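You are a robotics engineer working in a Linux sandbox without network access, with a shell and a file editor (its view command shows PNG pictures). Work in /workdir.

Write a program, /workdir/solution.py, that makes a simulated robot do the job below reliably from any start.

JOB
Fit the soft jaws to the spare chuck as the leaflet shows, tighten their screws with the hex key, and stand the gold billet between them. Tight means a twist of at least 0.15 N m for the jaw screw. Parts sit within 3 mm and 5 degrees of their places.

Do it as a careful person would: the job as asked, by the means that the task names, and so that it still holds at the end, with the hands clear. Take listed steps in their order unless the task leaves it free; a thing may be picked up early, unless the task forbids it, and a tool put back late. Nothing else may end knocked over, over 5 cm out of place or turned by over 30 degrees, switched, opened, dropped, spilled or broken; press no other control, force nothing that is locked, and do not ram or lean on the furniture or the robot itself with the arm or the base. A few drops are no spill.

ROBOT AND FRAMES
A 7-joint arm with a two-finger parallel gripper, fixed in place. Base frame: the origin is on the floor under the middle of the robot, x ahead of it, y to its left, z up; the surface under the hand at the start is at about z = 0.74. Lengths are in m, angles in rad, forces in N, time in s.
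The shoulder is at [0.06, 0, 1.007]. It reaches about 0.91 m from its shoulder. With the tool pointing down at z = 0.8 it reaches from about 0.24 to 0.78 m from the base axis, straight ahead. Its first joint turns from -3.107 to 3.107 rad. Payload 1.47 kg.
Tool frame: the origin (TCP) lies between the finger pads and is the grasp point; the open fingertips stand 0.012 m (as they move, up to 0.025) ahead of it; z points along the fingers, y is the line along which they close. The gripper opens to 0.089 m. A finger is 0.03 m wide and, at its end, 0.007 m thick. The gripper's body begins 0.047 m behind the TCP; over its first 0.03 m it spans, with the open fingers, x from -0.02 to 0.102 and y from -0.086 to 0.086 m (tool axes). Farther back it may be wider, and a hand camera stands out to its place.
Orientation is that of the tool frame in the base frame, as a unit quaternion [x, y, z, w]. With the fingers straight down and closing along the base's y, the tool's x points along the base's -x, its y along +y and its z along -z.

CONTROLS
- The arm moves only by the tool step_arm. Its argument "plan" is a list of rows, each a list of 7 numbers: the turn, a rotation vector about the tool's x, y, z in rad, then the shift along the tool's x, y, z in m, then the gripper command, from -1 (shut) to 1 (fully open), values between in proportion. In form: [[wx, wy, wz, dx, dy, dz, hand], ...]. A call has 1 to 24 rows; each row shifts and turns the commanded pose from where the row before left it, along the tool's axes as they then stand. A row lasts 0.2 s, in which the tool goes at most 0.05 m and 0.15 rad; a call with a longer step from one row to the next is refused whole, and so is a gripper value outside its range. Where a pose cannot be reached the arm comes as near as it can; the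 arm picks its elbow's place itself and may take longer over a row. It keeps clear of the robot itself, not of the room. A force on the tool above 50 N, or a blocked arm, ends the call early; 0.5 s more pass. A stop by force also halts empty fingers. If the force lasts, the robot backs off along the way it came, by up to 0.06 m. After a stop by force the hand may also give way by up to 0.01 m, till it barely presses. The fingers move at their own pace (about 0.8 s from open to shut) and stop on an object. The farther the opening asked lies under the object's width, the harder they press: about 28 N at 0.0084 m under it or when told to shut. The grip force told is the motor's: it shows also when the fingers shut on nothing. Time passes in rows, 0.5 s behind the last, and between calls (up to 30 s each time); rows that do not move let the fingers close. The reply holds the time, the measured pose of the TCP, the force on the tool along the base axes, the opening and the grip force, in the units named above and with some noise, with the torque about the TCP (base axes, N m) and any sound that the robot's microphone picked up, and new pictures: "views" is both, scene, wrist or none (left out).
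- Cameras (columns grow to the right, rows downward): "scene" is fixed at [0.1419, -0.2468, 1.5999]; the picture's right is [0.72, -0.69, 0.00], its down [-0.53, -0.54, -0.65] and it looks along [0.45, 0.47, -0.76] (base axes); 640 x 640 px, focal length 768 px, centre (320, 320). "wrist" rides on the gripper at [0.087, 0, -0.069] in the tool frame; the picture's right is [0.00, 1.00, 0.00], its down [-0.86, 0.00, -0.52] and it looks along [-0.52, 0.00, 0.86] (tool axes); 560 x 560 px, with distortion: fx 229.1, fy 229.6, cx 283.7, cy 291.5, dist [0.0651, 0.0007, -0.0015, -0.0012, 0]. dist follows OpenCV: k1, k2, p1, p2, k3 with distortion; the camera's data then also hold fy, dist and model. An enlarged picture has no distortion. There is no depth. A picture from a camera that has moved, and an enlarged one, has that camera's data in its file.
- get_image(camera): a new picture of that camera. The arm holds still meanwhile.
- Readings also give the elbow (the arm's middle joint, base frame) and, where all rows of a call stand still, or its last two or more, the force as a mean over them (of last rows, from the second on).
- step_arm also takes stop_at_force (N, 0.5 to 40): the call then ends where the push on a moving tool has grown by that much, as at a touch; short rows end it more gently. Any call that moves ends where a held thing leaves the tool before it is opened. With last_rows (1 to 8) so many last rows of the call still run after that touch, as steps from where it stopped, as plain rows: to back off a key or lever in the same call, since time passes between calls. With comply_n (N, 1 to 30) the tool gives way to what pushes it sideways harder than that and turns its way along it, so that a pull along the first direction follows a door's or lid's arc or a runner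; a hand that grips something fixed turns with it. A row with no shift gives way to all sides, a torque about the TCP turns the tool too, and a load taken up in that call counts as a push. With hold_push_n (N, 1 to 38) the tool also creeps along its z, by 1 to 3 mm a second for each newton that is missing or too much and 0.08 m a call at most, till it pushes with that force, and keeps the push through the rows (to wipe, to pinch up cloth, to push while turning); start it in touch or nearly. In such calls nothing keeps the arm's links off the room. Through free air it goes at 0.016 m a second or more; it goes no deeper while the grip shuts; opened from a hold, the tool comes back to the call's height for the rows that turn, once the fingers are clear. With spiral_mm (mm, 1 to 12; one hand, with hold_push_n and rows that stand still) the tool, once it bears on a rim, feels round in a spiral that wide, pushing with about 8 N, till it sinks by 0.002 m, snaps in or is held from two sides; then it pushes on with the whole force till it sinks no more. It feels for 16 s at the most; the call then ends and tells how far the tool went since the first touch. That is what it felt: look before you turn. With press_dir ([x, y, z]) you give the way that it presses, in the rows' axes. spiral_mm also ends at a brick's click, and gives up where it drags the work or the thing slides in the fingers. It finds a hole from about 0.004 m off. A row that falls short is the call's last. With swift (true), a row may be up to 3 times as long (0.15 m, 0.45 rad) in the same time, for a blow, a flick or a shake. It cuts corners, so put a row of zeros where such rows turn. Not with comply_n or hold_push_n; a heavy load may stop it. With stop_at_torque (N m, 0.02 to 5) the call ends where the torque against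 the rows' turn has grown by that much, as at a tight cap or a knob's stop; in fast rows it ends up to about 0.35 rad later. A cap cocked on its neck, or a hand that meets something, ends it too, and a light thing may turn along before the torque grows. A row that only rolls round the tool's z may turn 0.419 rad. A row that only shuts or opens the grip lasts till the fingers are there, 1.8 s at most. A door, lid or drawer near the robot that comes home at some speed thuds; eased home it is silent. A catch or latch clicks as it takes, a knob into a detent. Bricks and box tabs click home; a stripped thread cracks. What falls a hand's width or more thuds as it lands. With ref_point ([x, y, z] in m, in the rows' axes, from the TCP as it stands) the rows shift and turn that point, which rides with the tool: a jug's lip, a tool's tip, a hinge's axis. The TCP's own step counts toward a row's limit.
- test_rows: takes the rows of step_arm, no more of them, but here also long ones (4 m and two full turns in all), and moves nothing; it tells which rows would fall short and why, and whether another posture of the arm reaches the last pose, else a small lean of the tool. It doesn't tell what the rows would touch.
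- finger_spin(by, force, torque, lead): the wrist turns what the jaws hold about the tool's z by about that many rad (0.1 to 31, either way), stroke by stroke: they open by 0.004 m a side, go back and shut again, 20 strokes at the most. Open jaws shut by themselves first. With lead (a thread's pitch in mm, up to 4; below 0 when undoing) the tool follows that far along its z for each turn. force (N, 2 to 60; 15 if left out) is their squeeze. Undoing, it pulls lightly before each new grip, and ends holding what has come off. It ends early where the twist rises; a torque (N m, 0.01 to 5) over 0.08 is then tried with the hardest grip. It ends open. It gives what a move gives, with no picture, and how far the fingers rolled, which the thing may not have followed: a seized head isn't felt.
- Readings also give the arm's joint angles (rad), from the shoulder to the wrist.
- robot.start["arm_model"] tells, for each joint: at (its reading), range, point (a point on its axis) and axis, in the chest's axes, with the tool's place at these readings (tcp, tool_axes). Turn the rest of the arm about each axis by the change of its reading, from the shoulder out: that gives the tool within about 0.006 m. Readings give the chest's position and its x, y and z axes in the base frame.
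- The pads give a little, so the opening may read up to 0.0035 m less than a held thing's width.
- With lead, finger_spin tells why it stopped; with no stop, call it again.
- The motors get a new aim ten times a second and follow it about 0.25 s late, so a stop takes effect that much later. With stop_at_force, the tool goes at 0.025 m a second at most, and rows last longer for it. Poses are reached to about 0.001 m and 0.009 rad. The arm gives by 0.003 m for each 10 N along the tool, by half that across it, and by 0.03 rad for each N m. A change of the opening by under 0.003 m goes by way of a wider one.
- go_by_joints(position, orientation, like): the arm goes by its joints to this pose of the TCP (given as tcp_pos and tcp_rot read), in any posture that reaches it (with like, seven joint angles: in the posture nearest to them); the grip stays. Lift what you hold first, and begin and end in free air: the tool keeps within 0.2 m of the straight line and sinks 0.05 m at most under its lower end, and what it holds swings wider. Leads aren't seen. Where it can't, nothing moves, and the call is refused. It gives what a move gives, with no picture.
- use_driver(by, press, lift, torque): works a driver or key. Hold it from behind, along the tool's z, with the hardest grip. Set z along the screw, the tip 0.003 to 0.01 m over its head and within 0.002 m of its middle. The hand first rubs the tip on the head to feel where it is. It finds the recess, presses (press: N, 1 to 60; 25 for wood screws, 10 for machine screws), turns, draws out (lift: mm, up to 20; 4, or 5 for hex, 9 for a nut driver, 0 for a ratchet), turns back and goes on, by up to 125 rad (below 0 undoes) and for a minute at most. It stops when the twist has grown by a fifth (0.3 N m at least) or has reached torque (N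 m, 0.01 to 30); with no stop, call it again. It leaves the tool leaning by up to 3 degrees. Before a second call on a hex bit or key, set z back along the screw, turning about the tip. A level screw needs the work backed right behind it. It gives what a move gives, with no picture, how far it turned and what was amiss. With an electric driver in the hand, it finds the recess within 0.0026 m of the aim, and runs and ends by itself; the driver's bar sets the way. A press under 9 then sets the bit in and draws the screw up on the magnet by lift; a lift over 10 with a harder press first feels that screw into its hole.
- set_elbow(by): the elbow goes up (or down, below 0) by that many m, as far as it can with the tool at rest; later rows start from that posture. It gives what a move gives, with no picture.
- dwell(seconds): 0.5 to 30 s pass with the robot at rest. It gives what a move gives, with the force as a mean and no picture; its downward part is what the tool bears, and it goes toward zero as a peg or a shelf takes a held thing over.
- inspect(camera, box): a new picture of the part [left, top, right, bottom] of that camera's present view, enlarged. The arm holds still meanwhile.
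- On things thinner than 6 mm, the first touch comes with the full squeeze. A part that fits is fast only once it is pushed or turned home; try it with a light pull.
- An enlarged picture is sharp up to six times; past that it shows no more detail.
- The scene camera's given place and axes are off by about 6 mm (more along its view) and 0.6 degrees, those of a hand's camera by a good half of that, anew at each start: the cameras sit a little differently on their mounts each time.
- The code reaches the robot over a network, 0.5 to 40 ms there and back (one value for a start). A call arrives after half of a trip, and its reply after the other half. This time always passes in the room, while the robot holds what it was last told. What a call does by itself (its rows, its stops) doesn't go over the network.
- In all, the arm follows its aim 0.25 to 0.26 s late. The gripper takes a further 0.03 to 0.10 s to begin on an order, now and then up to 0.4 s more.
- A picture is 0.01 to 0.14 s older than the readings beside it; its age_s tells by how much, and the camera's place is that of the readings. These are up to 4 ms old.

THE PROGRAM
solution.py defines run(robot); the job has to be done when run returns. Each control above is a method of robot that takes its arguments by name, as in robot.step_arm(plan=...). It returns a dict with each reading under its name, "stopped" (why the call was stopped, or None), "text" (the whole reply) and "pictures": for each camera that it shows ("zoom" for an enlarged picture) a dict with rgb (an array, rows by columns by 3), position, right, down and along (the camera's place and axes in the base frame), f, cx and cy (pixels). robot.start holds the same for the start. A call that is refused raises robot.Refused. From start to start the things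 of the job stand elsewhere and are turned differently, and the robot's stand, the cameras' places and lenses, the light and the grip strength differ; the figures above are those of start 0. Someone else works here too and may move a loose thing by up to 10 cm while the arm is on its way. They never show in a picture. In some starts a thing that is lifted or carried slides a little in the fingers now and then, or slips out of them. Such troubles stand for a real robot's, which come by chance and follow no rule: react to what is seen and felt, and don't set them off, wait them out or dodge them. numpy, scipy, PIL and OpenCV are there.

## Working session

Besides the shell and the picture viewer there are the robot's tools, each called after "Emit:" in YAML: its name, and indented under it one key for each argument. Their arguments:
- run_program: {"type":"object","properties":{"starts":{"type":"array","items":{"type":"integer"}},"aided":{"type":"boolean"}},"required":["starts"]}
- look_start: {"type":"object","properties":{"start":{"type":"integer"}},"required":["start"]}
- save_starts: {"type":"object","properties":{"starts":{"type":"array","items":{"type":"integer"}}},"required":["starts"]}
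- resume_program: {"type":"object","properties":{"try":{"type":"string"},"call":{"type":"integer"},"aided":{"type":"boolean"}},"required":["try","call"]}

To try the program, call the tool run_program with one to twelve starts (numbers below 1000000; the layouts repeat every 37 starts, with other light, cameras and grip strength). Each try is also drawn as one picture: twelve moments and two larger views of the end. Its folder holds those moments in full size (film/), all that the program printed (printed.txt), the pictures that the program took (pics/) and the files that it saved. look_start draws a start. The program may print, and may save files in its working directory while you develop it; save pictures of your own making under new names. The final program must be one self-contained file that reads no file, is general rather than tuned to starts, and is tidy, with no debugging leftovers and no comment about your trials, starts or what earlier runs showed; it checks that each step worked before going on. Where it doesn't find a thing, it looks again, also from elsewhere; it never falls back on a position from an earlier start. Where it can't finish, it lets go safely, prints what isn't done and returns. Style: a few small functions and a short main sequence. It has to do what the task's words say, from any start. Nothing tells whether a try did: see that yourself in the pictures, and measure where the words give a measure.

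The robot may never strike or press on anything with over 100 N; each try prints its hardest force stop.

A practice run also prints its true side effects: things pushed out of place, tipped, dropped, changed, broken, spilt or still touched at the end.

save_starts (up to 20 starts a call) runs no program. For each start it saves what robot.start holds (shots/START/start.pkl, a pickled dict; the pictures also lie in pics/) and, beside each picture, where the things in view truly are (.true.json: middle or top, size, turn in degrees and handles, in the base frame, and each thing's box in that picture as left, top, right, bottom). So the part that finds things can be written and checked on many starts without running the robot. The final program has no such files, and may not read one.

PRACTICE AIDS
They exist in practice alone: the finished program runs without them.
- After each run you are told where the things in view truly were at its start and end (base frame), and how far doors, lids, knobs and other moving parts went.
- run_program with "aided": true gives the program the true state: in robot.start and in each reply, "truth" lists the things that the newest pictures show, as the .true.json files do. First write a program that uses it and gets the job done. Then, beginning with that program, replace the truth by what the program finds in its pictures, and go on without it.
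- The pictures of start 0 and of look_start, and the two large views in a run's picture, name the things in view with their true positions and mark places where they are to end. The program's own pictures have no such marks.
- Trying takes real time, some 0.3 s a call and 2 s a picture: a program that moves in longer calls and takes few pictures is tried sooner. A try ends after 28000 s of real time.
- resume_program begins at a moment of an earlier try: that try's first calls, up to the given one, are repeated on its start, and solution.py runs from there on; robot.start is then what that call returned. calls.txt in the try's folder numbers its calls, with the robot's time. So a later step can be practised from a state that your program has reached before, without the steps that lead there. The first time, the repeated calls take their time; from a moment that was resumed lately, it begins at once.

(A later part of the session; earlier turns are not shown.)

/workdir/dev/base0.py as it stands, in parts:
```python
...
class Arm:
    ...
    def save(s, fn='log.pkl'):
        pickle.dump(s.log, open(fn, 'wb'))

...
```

View /workdir/runs/041_start1015/film.png

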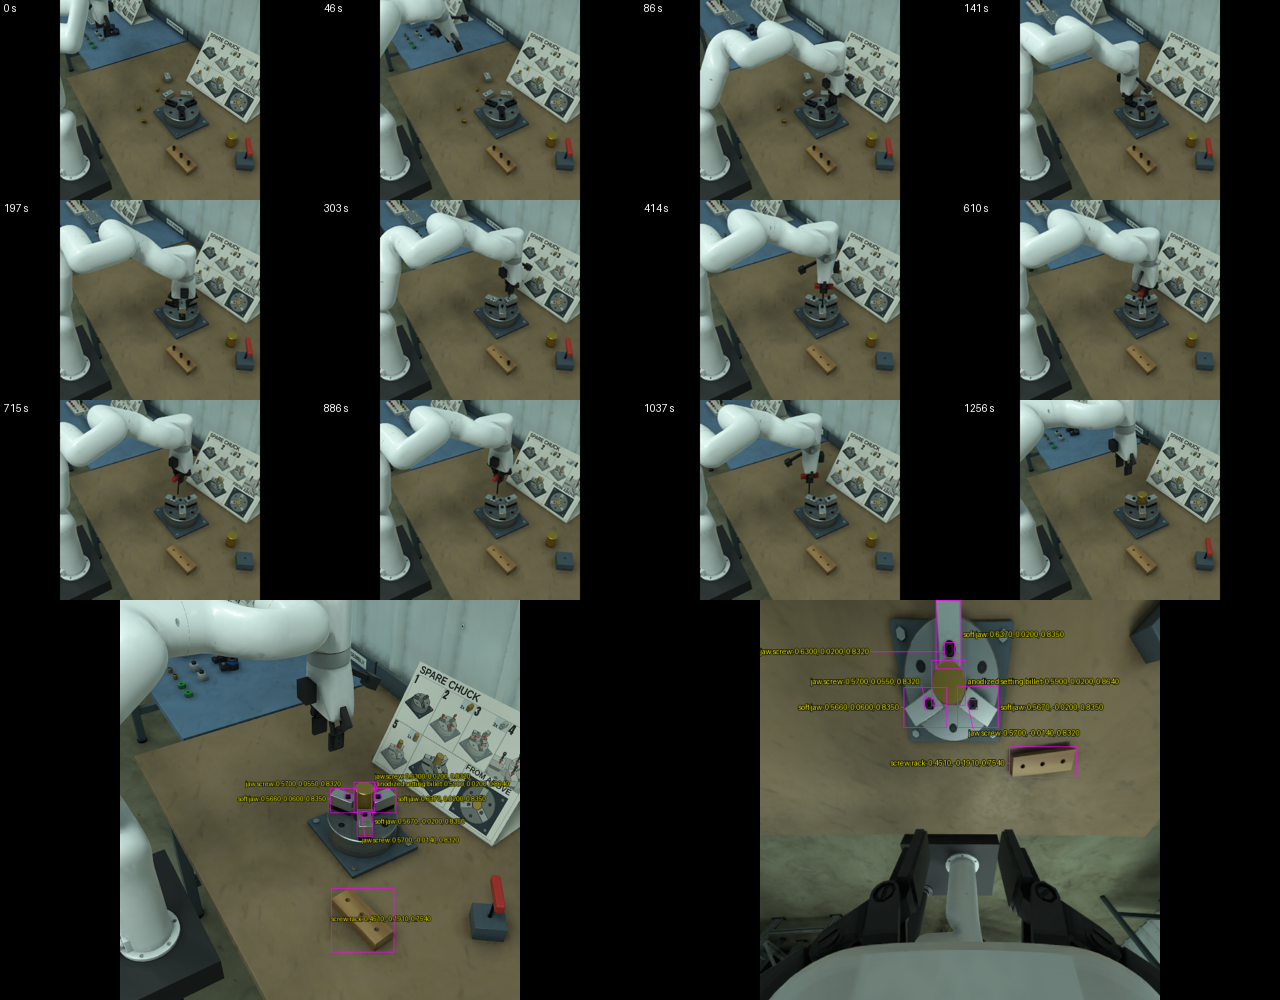

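View /workdir/runs/041_start1018/film.png

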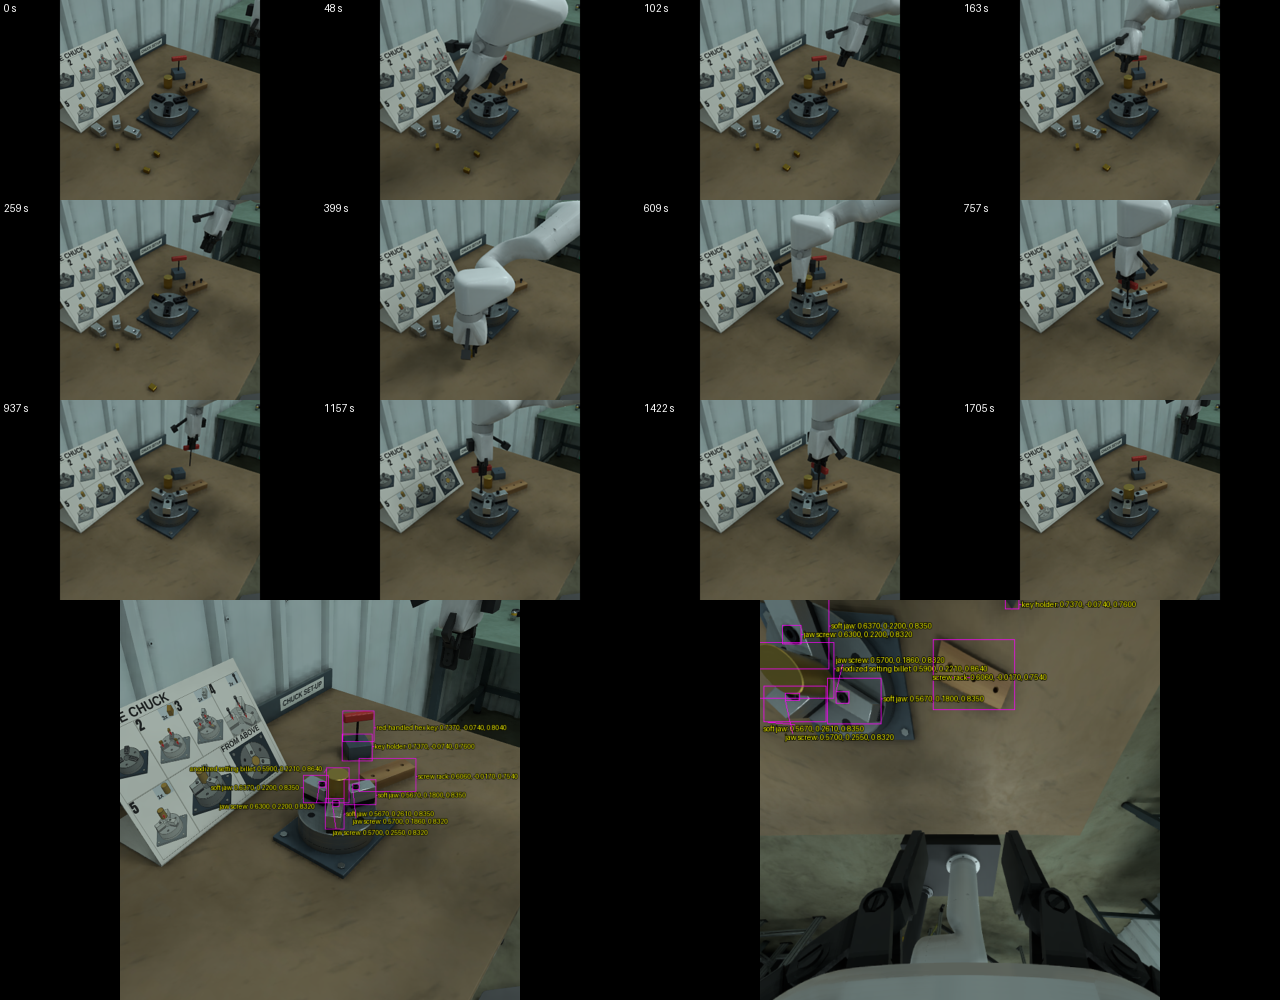

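```bash
cd /workdir; cat > tmp/ends.py <<'E'
import sys,glob
from PIL import Image, ImageDraw
run=sys.argv[1]
ds=sorted(glob.glob(f'runs/{run}_start*'))
W=Image.new('RGB',(4*480,((len(ds)+3)//4)*480))
for i,d in enumerate(ds):
    f=sorted(glob.glob(d+'/film/*.png'))[-1]
    im=Image.open(f).convert('RGB').resize((480,480),Image.LANCZOS)
    ImageDraw.Draw(im).text((5,465),d.split('start')[-1],fill=(255,255,0))
    W.paste(im,((i%4)*480,(i//4)*480))
W.save(f'tmp/ends_{run}.png')
E
python3 tmp/ends.py 041
```

```text
(no output)
```

View /workdir/tmp/ends_041.png

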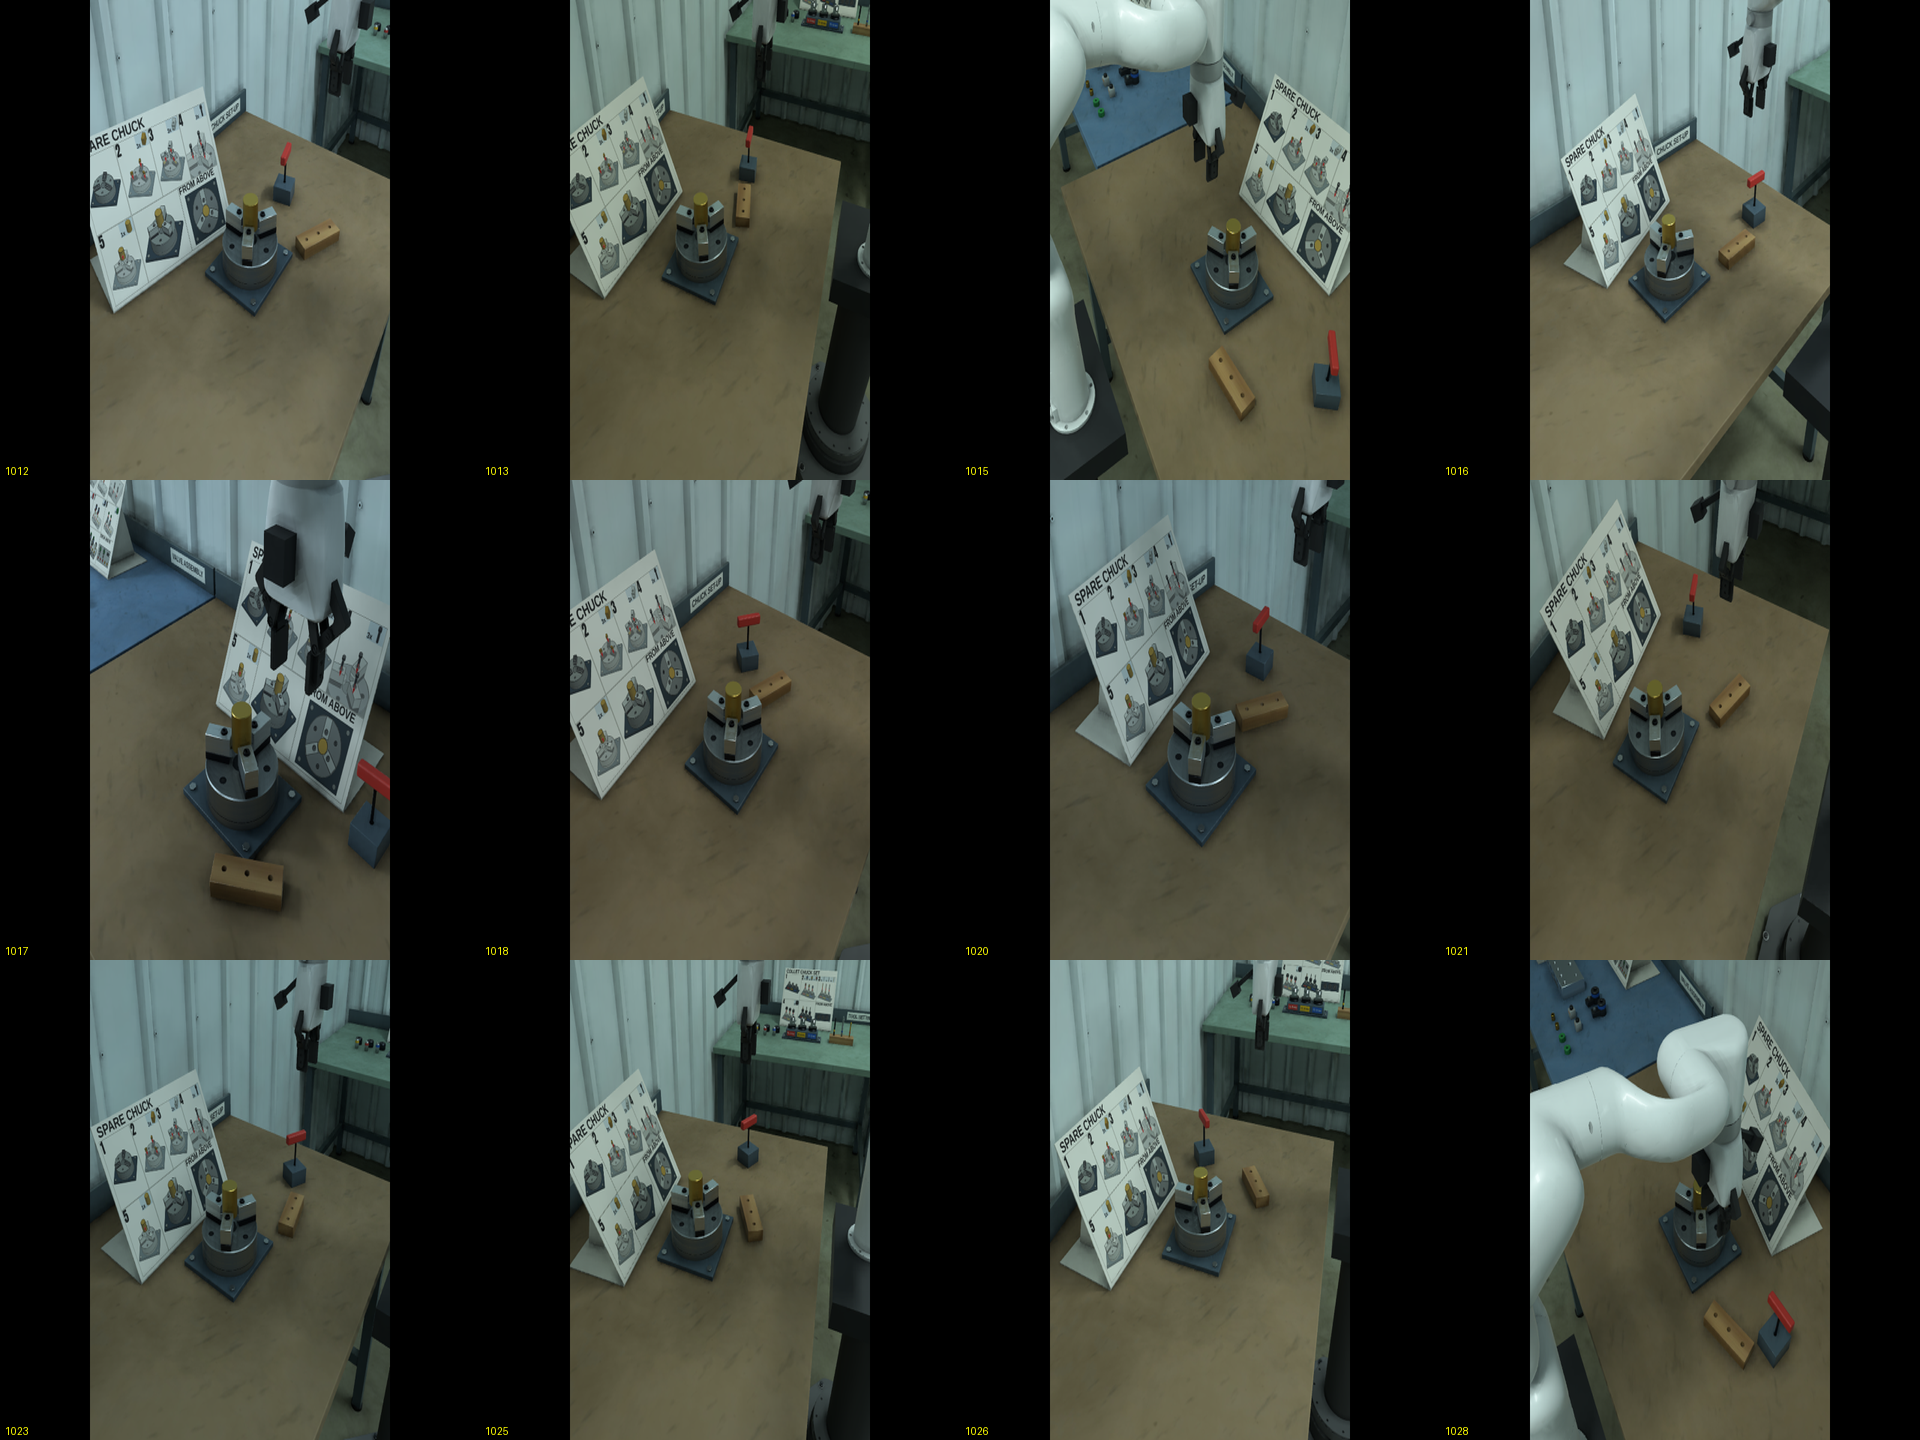

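Emit:
run_program:
  starts: [999,1000,1002,1004,1007,1009,1030,1031,1032,1033,1034,1035]

```text
start 999: the program ran to its end; ended at 1380 s after 930 calls; force stops 0; side effects: none; picture: runs/042_start999/film.png
truly, at the start (base frame, m): brass drive key middle [0.555, 0.365, 0.749], turned -109.0 degrees; soft jaw middle [0.635, 0.329, 0.755], turned 17.0 degrees; brass drive key middle [0.461, 0.37, 0.749], turned -32.0 degrees; soft jaw middle [0.806, 0.417, 0.755], turned -2.0 degrees; brass drive key middle [0.713, 0.339, 0.749], turned -1.0 degrees; soft jaw middle [0.661, 0.432, 0.755], turned 13.0 degrees; anodized setting billet middle [0.716, -0.028, 0.77], turned -66.0 degrees; jaw screw middle [0.545, -0.023, 0.767], turned -67.0 degrees; jaw screw middle [0.564, -0.065, 0.767], turned -67.0 degrees; jaw screw middle [0.582, -0.107, 0.767], turned -67.0 degrees
truly, at the end (base frame, m): soft jaw middle [0.687, 0.171, 0.835], turned 0.0 degrees; soft jaw middle [0.617, 0.13, 0.835], turned -120.0 degrees; soft jaw middle [0.617, 0.211, 0.835], turned 120.0 degrees; anodized setting billet middle [0.64, 0.171, 0.864], turned -36.0 degrees; jaw screw middle [0.62, 0.205, 0.832], turned -61.0 degrees; jaw screw middle [0.62, 0.136, 0.832], turned -82.0 degrees; jaw screw middle [0.68, 0.17, 0.832], turned -51.0 degrees; screw rack middle [0.563, -0.065, 0.754], turned -67.0 degrees
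Done.

start 1000: the program ran to its end; ended at 1265 s after 806 calls; force stops 0; side effects: none; picture: runs/042_start1000/film.png
truly, at the start (base frame, m): brass drive key middle [0.42, 0.369, 0.749], turned 61.0 degrees; soft jaw middle [0.702, 0.386, 0.755], turned 17.0 degrees; brass drive key middle [0.533, 0.423, 0.749], turned -13.0 degrees; soft jaw middle [0.611, 0.442, 0.755], turned -34.0 degrees; brass drive key middle [0.516, 0.459, 0.749], turned -8.0 degrees; soft jaw middle [0.547, 0.572, 0.755], turned 2.0 degrees; anodized setting billet middle [0.705, 0.04, 0.77], turned 9.0 degrees; jaw screw middle [0.562, 0.052, 0.767], turned -57.0 degrees; jaw screw middle [0.587, 0.014, 0.767], turned -57.0 degrees; jaw screw middle [0.612, -0.025, 0.767], turned -57.0 degrees
truly, at the end (base frame, m): soft jaw middle [0.566, 0.261, 0.835], turned 120.0 degrees; soft jaw middle [0.636, 0.22, 0.835], turned 0.0 degrees; soft jaw middle [0.566, 0.179, 0.835], turned -120.0 degrees; anodized setting billet middle [0.59, 0.221, 0.864], turned 61.0 degrees; jaw screw middle [0.63, 0.22, 0.832], turned -39.0 degrees; jaw screw middle [0.57, 0.255, 0.832], turned -51.0 degrees; jaw screw middle [0.57, 0.186, 0.832], turned -86.0 degrees; red-handled hex key middle [0.719, -0.039, 0.804], turned -109.0 degrees; screw rack middle [0.587, 0.014, 0.754], turned -57.0 degrees; key holder middle [0.718, -0.04, 0.76], turned -109.0 degrees
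Done.

start 1002: the program ran to its end; ended at 1623 s after 1131 calls; force stops 0; side effects: none; picture: runs/042_start1002/film.png
truly, at the start (base frame, m): brass drive key middle [0.504, 0.186, 0.749], turned -40.0 degrees; soft jaw middle [0.735, 0.214, 0.755], turned 10.0 degrees; brass drive key middle [0.466, 0.228, 0.749], turned -1.0 degrees; soft jaw middle [0.718, 0.323, 0.755], turned 11.0 degrees; brass drive key middle [0.652, 0.284, 0.749], turned 29.0 degrees; soft jaw middle [0.641, 0.405, 0.755], turned -179.0 degrees; anodized setting billet middle [0.726, -0.112, 0.77], turned 40.0 degrees; jaw screw middle [0.494, -0.105, 0.767], turned -62.0 degrees; jaw screw middle [0.515, -0.145, 0.767], turned -62.0 degrees; jaw screw middle [0.537, -0.186, 0.767], turned -62.0 degrees; screw rack middle [0.515, -0.145, 0.754], turned -62.0 degrees; red-handled hex key middle [0.721, -0.207, 0.804], turned -113.0 degrees
truly, at the end (base frame, m): soft jaw middle [0.686, 0.07, 0.835], turned 0.0 degrees; soft jaw middle [0.616, 0.11, 0.835], turned 119.0 degrees; soft jaw middle [0.617, 0.03, 0.835], turned -120.0 degrees; anodized setting billet middle [0.64, 0.07, 0.864], turned -3.0 degrees; jaw screw middle [0.62, 0.105, 0.832], turned -57.0 degrees; jaw screw middle [0.62, 0.036, 0.832], turned -58.0 degrees; jaw screw middle [0.68, 0.07, 0.832], turned -51.0 degrees; screw rack middle [0.515, -0.145, 0.754], turned -62.0 degrees; red-handled hex key middle [0.721, -0.209, 0.804], turned -113.0 degrees
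the hex key's tip met nothing; looking again
the hex key is not where it should be; looking again
the screw rack is not where it should be; looking again
Done.

start 1004: the program ran to its end; ended at 1273 s after 806 calls; force stops 0; side effects: none; picture: runs/042_start1004/film.png
truly, at the start (base frame, m): brass drive key middle [0.362, -0.387, 0.749], turned 25.0 degrees; soft jaw middle [0.375, -0.644, 0.755], turned -121.0 degrees; brass drive key middle [0.496, -0.546, 0.749], turned -101.0 degrees; soft jaw middle [0.462, -0.628, 0.755], turned 95.0 degrees; brass drive key middle [0.438, -0.432, 0.749], turned -49.0 degrees; soft jaw middle [0.516, -0.638, 0.755], turned -95.0 degrees; anodized setting billet middle [0.037, -0.642, 0.77], turned 140.0 degrees; jaw screw middle [0.121, -0.384, 0.767], turned 171.0 degrees; jaw screw middle [0.076, -0.377, 0.767], turned 171.0 degrees; jaw screw middle [0.031, -0.37, 0.767], turned 171.0 degrees
truly, at the end (base frame, m): soft jaw middle [0.22, -0.587, 0.835], turned -90.0 degrees; soft jaw middle [0.18, -0.517, 0.835], turned 150.0 degrees; soft jaw middle [0.26, -0.517, 0.835], turned 30.0 degrees; anodized setting billet middle [0.22, -0.54, 0.864], turned 172.0 degrees; jaw screw middle [0.22, -0.58, 0.832], turned -170.0 degrees; jaw screw middle [0.255, -0.52, 0.832], turned -168.0 degrees; jaw screw middle [0.185, -0.52, 0.832], turned 172.0 degrees; screw rack middle [0.076, -0.376, 0.754], turned 171.0 degrees; red-handled hex key middle [-0.092, -0.659, 0.804], turned -172.0 degrees; key holder middle [-0.093, -0.66, 0.76], turned -172.0 degrees
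Done.

start 1007: the program ran to its end; ended at 1530 s after 1031 calls; force stops 0; side effects: none; picture: runs/042_start1007/film.png
truly, at the start (base frame, m): brass drive key middle [0.469, -0.5, 0.749], turned -109.0 degrees; soft jaw middle [0.443, -0.555, 0.755], turned -171.0 degrees; brass drive key middle [0.461, -0.451, 0.749], turned -60.0 degrees; soft jaw middle [0.519, -0.591, 0.755], turned -82.0 degrees; brass drive key middle [0.464, -0.392, 0.749], turned -120.0 degrees; soft jaw middle [0.607, -0.629, 0.755], turned -65.0 degrees; anodized setting billet middle [0.089, -0.571, 0.77], turned 58.0 degrees; jaw screw middle [0.162, -0.394, 0.767], turned -151.0 degrees; jaw screw middle [0.122, -0.416, 0.767], turned -151.0 degrees; jaw screw middle [0.082, -0.438, 0.767], turned -151.0 degrees; red-handled hex key middle [-0.103, -0.558, 0.804], turned 171.0 degrees; screw rack middle [0.122, -0.416, 0.754], turned -151.0 degrees; key holder middle [-0.103, -0.558, 0.76], turned 171.0 degrees
truly, at the end (base frame, m): soft jaw middle [0.23, -0.517, 0.835], turned 150.0 degrees; soft jaw middle [0.27, -0.587, 0.835], turned -90.0 degrees; soft jaw middle [0.31, -0.517, 0.835], turned 30.0 degrees; anodized setting billet middle [0.27, -0.54, 0.864], turned 76.0 degrees; jaw screw middle [0.235, -0.52, 0.832], turned -141.0 degrees; jaw screw middle [0.305, -0.52, 0.832], turned -131.0 degrees; jaw screw middle [0.27, -0.58, 0.832], turned -146.0 degrees; red-handled hex key middle [-0.097, -0.557, 0.804], turned 171.0 degrees; screw rack middle [0.122, -0.416, 0.754], turned -151.0 degrees; key holder middle [-0.097, -0.558, 0.76], turned 176.0 degrees
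Done.

start 1009: the program ran to its end; ended at 1239 s after 789 calls; force stops 0; side effects: none; picture: runs/042_start1009/film.png
truly, at the start (base frame, m): brass drive key middle [0.52, 0.324, 0.749], turned 15.0 degrees; soft jaw middle [0.599, 0.337, 0.755], turned -91.0 degrees; brass drive key middle [0.532, 0.407, 0.749], turned 56.0 degrees; soft jaw middle [0.616, 0.412, 0.755], turned 2.0 degrees; brass drive key middle [0.435, 0.476, 0.749], turned 26.0 degrees; soft jaw middle [0.702, 0.408, 0.755], turned -122.0 degrees; anodized setting billet middle [0.632, -0.046, 0.77], turned -98.0 degrees; jaw screw middle [0.441, 0.099, 0.767], turned -102.0 degrees; jaw screw middle [0.431, 0.054, 0.767], turned -102.0 degrees; jaw screw middle [0.421, 0.009, 0.767], turned -102.0 degrees; screw rack middle [0.431, 0.054, 0.754], turned -102.0 degrees
truly, at the end (base frame, m): soft jaw middle [0.567, 0.13, 0.835], turned -120.0 degrees; soft jaw middle [0.637, 0.17, 0.835], turned 0.0 degrees; soft jaw middle [0.566, 0.21, 0.835], turned 120.0 degrees; anodized setting billet middle [0.59, 0.171, 0.864], turned -71.0 degrees; jaw screw middle [0.57, 0.136, 0.832], turned -171.0 degrees; jaw screw middle [0.63, 0.17, 0.832], turned -84.0 degrees; jaw screw middle [0.57, 0.205, 0.832], turned -87.0 degrees; red-handled hex key middle [0.548, -0.215, 0.804], turned -55.0 degrees; screw rack middle [0.431, 0.054, 0.754], turned -102.0 degrees; key holder middle [0.548, -0.214, 0.76], turned -56.0 degrees
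Done.

start 1030: the program ran to its end; ended at 1431 s after 939 calls; force stops 0; side effects: none; picture: runs/042_start1030/film.png
truly, at the start (base frame, m): brass drive key middle [0.463, 0.319, 0.749], turned -143.0 degrees; soft jaw middle [0.745, 0.425, 0.755], turned 6.0 degrees; brass drive key middle [0.541, 0.467, 0.749], turned -28.0 degrees; soft jaw middle [0.653, 0.415, 0.755], turned 5.0 degrees; brass drive key middle [0.527, 0.407, 0.749], turned 18.0 degrees; soft jaw middle [0.672, 0.48, 0.755], turned 6.0 degrees; anodized setting billet middle [0.707, 0.031, 0.77], turned -45.0 degrees; jaw screw middle [0.502, 0.081, 0.767], turned -113.0 degrees; jaw screw middle [0.484, 0.039, 0.767], turned -113.0 degrees; jaw screw middle [0.465, -0.004, 0.767], turned -113.0 degrees; screw rack middle [0.484, 0.039, 0.754], turned -113.0 degrees
truly, at the end (base frame, m): soft jaw middle [0.617, 0.18, 0.835], turned -121.0 degrees; soft jaw middle [0.687, 0.221, 0.835], turned 0.0 degrees; soft jaw middle [0.617, 0.261, 0.835], turned 121.0 degrees; anodized setting billet middle [0.641, 0.221, 0.864], turned -4.0 degrees; jaw screw middle [0.62, 0.186, 0.832], turned -77.0 degrees; jaw screw middle [0.62, 0.255, 0.832], turned -94.0 degrees; jaw screw middle [0.68, 0.22, 0.832], turned -85.0 degrees; screw rack middle [0.483, 0.038, 0.754], turned -113.0 degrees; red-handled hex key middle [0.765, -0.166, 0.804], turned -91.0 degrees
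Done.

start 1031: the program ran to its end; ended at 1376 s after 887 calls; force stops 0; side effects: none; picture: runs/042_start1031/film.png
truly, at the start (base frame, m): brass drive key middle [0.422, 0.269, 0.749], turned -17.0 degrees; soft jaw middle [0.632, 0.338, 0.755], turned -3.0 degrees; brass drive key middle [0.478, 0.339, 0.749], turned 26.0 degrees; soft jaw middle [0.62, 0.408, 0.755], turned 15.0 degrees; brass drive key middle [0.464, 0.437, 0.749], turned 13.0 degrees; soft jaw middle [0.693, 0.532, 0.755], turned 10.0 degrees; anodized setting billet middle [0.759, 0.011, 0.77], turned -78.0 degrees; jaw screw middle [0.468, 0.027, 0.767], turned -54.0 degrees; jaw screw middle [0.495, -0.011, 0.767], turned -54.0 degrees; jaw screw middle [0.522, -0.048, 0.767], turned -54.0 degrees; screw rack middle [0.495, -0.011, 0.754], turned -54.0 degrees
truly, at the end (base frame, m): soft jaw middle [0.566, 0.131, 0.835], turned -119.0 degrees; soft jaw middle [0.636, 0.17, 0.835], turned 0.0 degrees; soft jaw middle [0.567, 0.21, 0.835], turned 120.0 degrees; anodized setting billet middle [0.59, 0.171, 0.864], turned 41.0 degrees; jaw screw middle [0.57, 0.205, 0.832], turned -41.0 degrees; jaw screw middle [0.57, 0.136, 0.832], turned -68.0 degrees; jaw screw middle [0.63, 0.17, 0.832], turned -37.0 degrees; screw rack middle [0.495, -0.011, 0.754], turned -54.0 degrees; red-handled hex key middle [0.72, -0.176, 0.804], turned -55.0 degrees; key holder middle [0.719, -0.175, 0.76], turned -55.0 degrees
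the fingers met something on the way to the soft jaw; looking again
Done.

start 1032: the program ran to its end; ended at 1423 s after 956 calls; force stops 0; side effects: none; picture: runs/042_start1032/film.png
truly, at the start (base frame, m): brass drive key middle [0.437, 0.326, 0.749], turned 89.0 degrees; soft jaw middle [0.642, 0.378, 0.755], turned 78.0 degrees; brass drive key middle [0.557, 0.432, 0.749], turned -28.0 degrees; soft jaw middle [0.642, 0.465, 0.755], turned 6.0 degrees; brass drive key middle [0.465, 0.523, 0.749], turned -112.0 degrees; soft jaw middle [0.537, 0.573, 0.755], turned 22.0 degrees; anodized setting billet middle [0.643, -0.03, 0.77], turned -103.0 degrees; jaw screw middle [0.449, 0.109, 0.767], turned -72.0 degrees; jaw screw middle [0.463, 0.065, 0.767], turned -72.0 degrees; jaw screw middle [0.477, 0.021, 0.767], turned -72.0 degrees; screw rack middle [0.463, 0.065, 0.754], turned -72.0 degrees
truly, at the end (base frame, m): soft jaw middle [0.637, 0.22, 0.835], turned 0.0 degrees; soft jaw middle [0.568, 0.26, 0.835], turned 120.0 degrees; soft jaw middle [0.567, 0.18, 0.835], turned -120.0 degrees; anodized setting billet middle [0.59, 0.22, 0.864], turned -72.0 degrees; jaw screw middle [0.57, 0.186, 0.832], turned -39.0 degrees; jaw screw middle [0.57, 0.255, 0.832], turned -61.0 degrees; jaw screw middle [0.63, 0.22, 0.832], turned -70.0 degrees; red-handled hex key middle [0.595, -0.141, 0.804], turned -93.0 degrees; screw rack middle [0.463, 0.065, 0.754], turned -72.0 degrees; key holder middle [0.595, -0.141, 0.76], turned -93.0 degrees
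Done.

start 1033: the program ran to its end; ended at 3706 s after 2353 calls; force stops 0; side effects: none; picture: runs/042_start1033/film.png
truly, at the start (base frame, m): brass drive key middle [0.39, -0.36, 0.749], turned -113.0 degrees; soft jaw middle [0.428, -0.551, 0.755], turned 56.0 degrees; brass drive key middle [0.486, -0.407, 0.749], turned -116.0 degrees; soft jaw middle [0.541, -0.673, 0.755], turned -117.0 degrees; brass drive key middle [0.487, -0.579, 0.749], turned 84.0 degrees; soft jaw middle [0.63, -0.548, 0.755], turned -77.0 degrees; anodized setting billet middle [0.112, -0.588, 0.77], turned -155.0 degrees; jaw screw middle [0.111, -0.447, 0.767], turned -171.0 degrees; jaw screw middle [0.065, -0.454, 0.767], turned -171.0 degrees; jaw screw middle [0.02, -0.462, 0.767], turned -171.0 degrees; screw rack middle [0.065, -0.454, 0.754], turned -171.0 degrees; red-handled hex key middle [-0.128, -0.561, 0.804], turned 153.0 degrees; leaflet middle [0.257, -0.807, 0.873], turned 167.0 degrees; key holder middle [-0.128, -0.561, 0.76], turned 153.0 degrees
truly, at the end (base frame, m): soft jaw middle [0.229, -0.517, 0.835], turned 150.0 degrees; soft jaw middle [0.311, -0.517, 0.835], turned 30.0 degrees; soft jaw middle [0.271, -0.586, 0.835], turned -91.0 degrees; anodized setting billet middle [0.112, -0.588, 0.77], turned -155.0 degrees; jaw screw middle [0.27, -0.58, 0.84], turned -143.0 degrees; jaw screw middle [0.305, -0.52, 0.84], turned -140.0 degrees; red-handled hex key middle [-0.128, -0.561, 0.804], turned 153.0 degrees; screw rack middle [0.092, -0.513, 0.754], turned -170.0 degrees; key holder middle [-0.128, -0.561, 0.76], turned 153.0 degrees
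stopped in row 12: the held thing left the tool; the commanded pose is now the measured one; looking again
the fingers did not close on the screw; looking again
the fingers did not close on the screw; looking again
the fingers did not close on the screw; looking again
the fingers did not close on the screw; looking again
the fingers did not close on the screw; looking again
the fingers did not close on the screw; looking again
the fingers did not close on the screw; looking again
the fingers did not close on the screw; looking again
the fingers did not close on the screw; looking again
no loose screw is to be seen; looking again
the screw is not where it should be; looking again
no loose screw is to be seen; looking again
no loose screw is to be seen; looking again
no loose screw is to be seen; looking again
the fingers did not close on the screw; looking again
the fingers did not close on the screw; looking again
the fingers did not close on the screw; looking again
there is no way to take the screw; looking again
the screw is not where it should be; looking again
the screw is not where it should be; looking again
Not done: fit a screw, tighten a screw, tighten a screw, tighten a screw, stand the billet between the jaws

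start 1034: the program ran to its end; ended at 2051 s after 1354 calls; force stops 0; side effects: none; picture: runs/042_start1034/film.png
truly, at the start (base frame, m): brass drive key middle [0.523, 0.356, 0.749], turned -4.0 degrees; soft jaw middle [0.641, 0.387, 0.755], turned 130.0 degrees; brass drive key middle [0.452, 0.383, 0.749], turned -16.0 degrees; soft jaw middle [0.628, 0.468, 0.755], turned 30.0 degrees; brass drive key middle [0.458, 0.434, 0.749], turned -23.0 degrees; soft jaw middle [0.611, 0.548, 0.755], turned -147.0 degrees; anodized setting billet middle [0.634, 0.047, 0.77], turned -94.0 degrees; jaw screw middle [0.546, -0.009, 0.767], turned -113.0 degrees; jaw screw middle [0.528, -0.051, 0.767], turned -113.0 degrees; jaw screw middle [0.51, -0.093, 0.767], turned -113.0 degrees
truly, at the end (base frame, m): soft jaw middle [0.566, 0.18, 0.835], turned -119.0 degrees; soft jaw middle [0.636, 0.22, 0.835], turned -1.0 degrees; soft jaw middle [0.567, 0.261, 0.835], turned 119.0 degrees; anodized setting billet middle [0.589, 0.22, 0.864], turned -77.0 degrees; jaw screw middle [0.63, 0.22, 0.832], turned -75.0 degrees; jaw screw middle [0.57, 0.186, 0.832], turned -161.0 degrees; jaw screw middle [0.57, 0.255, 0.832], turned -86.0 degrees; red-handled hex key middle [0.7, -0.091, 0.804], turned -59.0 degrees; screw rack middle [0.53, -0.052, 0.754], turned -114.0 degrees; key holder middle [0.7, -0.091, 0.76], turned -59.0 degrees
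the drive key did not come up; looking again
stopped in row 2: the held thing left the tool; the commanded pose is now the measured one; looking again
stopped in row 10: the held thing left the tool; the commanded pose is now the measured one; looking again
the soft jaw did not come up; looking again
the soft jaw is not where it should be; looking again
the screw did not go into its place; looking again
the screw rack is not where it should be; looking again
Done.

start 1035: the program ran to its end; ended at 1451 s after 971 calls; force stops 0; side effects: none; picture: runs/042_start1035/film.png
truly, at the start (base frame, m): brass drive key middle [0.547, 0.375, 0.749], turned -97.0 degrees; soft jaw middle [0.719, 0.403, 0.755], turned -76.0 degrees; brass drive key middle [0.477, 0.441, 0.749], turned -9.0 degrees; soft jaw middle [0.612, 0.428, 0.755], turned 20.0 degrees; brass drive key middle [0.598, 0.512, 0.749], turned -30.0 degrees; soft jaw middle [0.741, 0.538, 0.755], turned -29.0 degrees; anodized setting billet middle [0.718, 0.033, 0.77], turned 113.0 degrees; jaw screw middle [0.617, 0.038, 0.767], turned -105.0 degrees; jaw screw middle [0.605, -0.006, 0.767], turned -105.0 degrees; jaw screw middle [0.593, -0.05, 0.767], turned -105.0 degrees
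truly, at the end (base frame, m): soft jaw middle [0.567, 0.18, 0.835], turned -121.0 degrees; soft jaw middle [0.637, 0.22, 0.835], turned 0.0 degrees; soft jaw middle [0.567, 0.261, 0.835], turned 120.0 degrees; anodized setting billet middle [0.59, 0.221, 0.864], turned 148.0 degrees; jaw screw middle [0.57, 0.255, 0.832], turned -87.0 degrees; jaw screw middle [0.57, 0.186, 0.832], turned -85.0 degrees; jaw screw middle [0.63, 0.22, 0.832], turned -78.0 degrees; red-handled hex key middle [0.61, -0.14, 0.804], turned -112.0 degrees; screw rack middle [0.605, -0.006, 0.754], turned -105.0 degrees; key holder middle [0.611, -0.14, 0.76], turned -111.0 degrees
the drive key is not where it should be; looking again
Done.
```

View /workdir/runs/042_start1033/film.png

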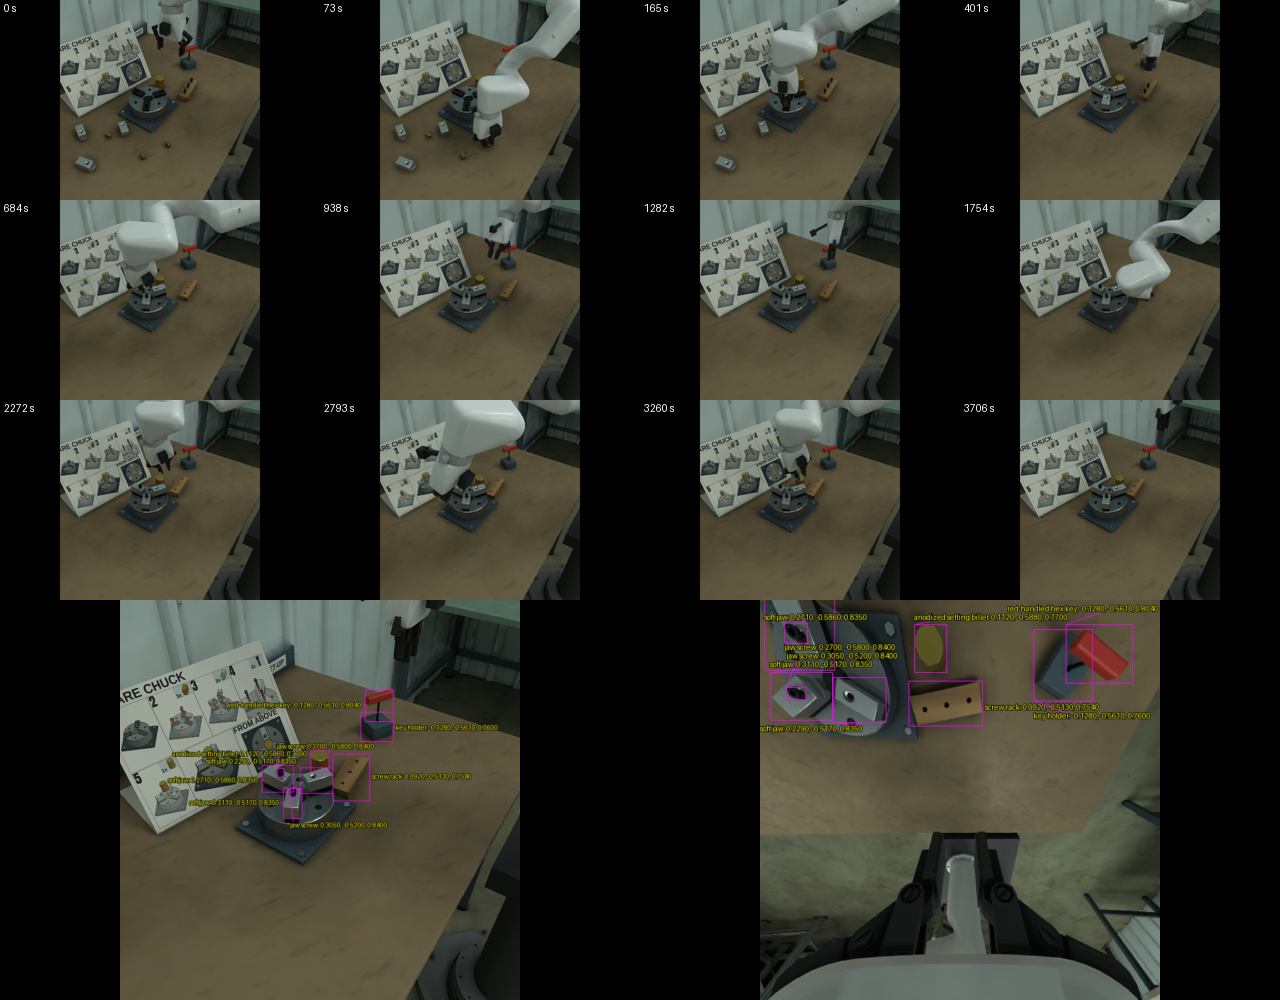

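```bash
cd /workdir; ls src dev; wc -l src/*; grep -n "left the tool" runs/042_start1033/calls.txt | head; ls runs/042_start1033/pics | wc -l; sed -n 1,5p runs/042_start1033/calls.txt | cut -c1-250
```

```text
dev:
ba0.py
base0.py
base1.py
build.sh
c1.py
chuckdrop.py
dbg.py
drops.py
e1.py
e2.py
e3.py
ed.py
exp.py
exp1.py
final.sh
hexdrop.py
inject.py
lg
lg2
lib.py
meas.py
meas2.py
mk.py
prof.py
record.py
sheet.py
show.py
stats.py
t.py
tdrop.py
tex.py
tfall.py
thold.py
thold2.py
tlean.py
tlean2.py
tplan.py
tspot.py
tsurvey.py
ttip.py
ttip2.py
tway.py
vis0.py
wire.py

src:
a_geometry.py
b_arm.py
c_vision.py
d_things.py
e_edges.py
f_find.py
g_survey.py
h_plan.py
i_handle.py
j_job.py
   88 src/a_geometry.py
  191 src/b_arm.py
  178 src/c_vision.py
  163 src/d_things.py
   56 src/e_edges.py
   80 src/f_find.py
  266 src/g_survey.py
  235 src/h_plan.py
  221 src/i_handle.py
  138 src/j_job.py
 1616 total
682
1 4.8 s step_arm
2 6.7 s step_arm
3 7.7 s dwell
4 7.7 s inspect
5 12.4 s step_arm
```

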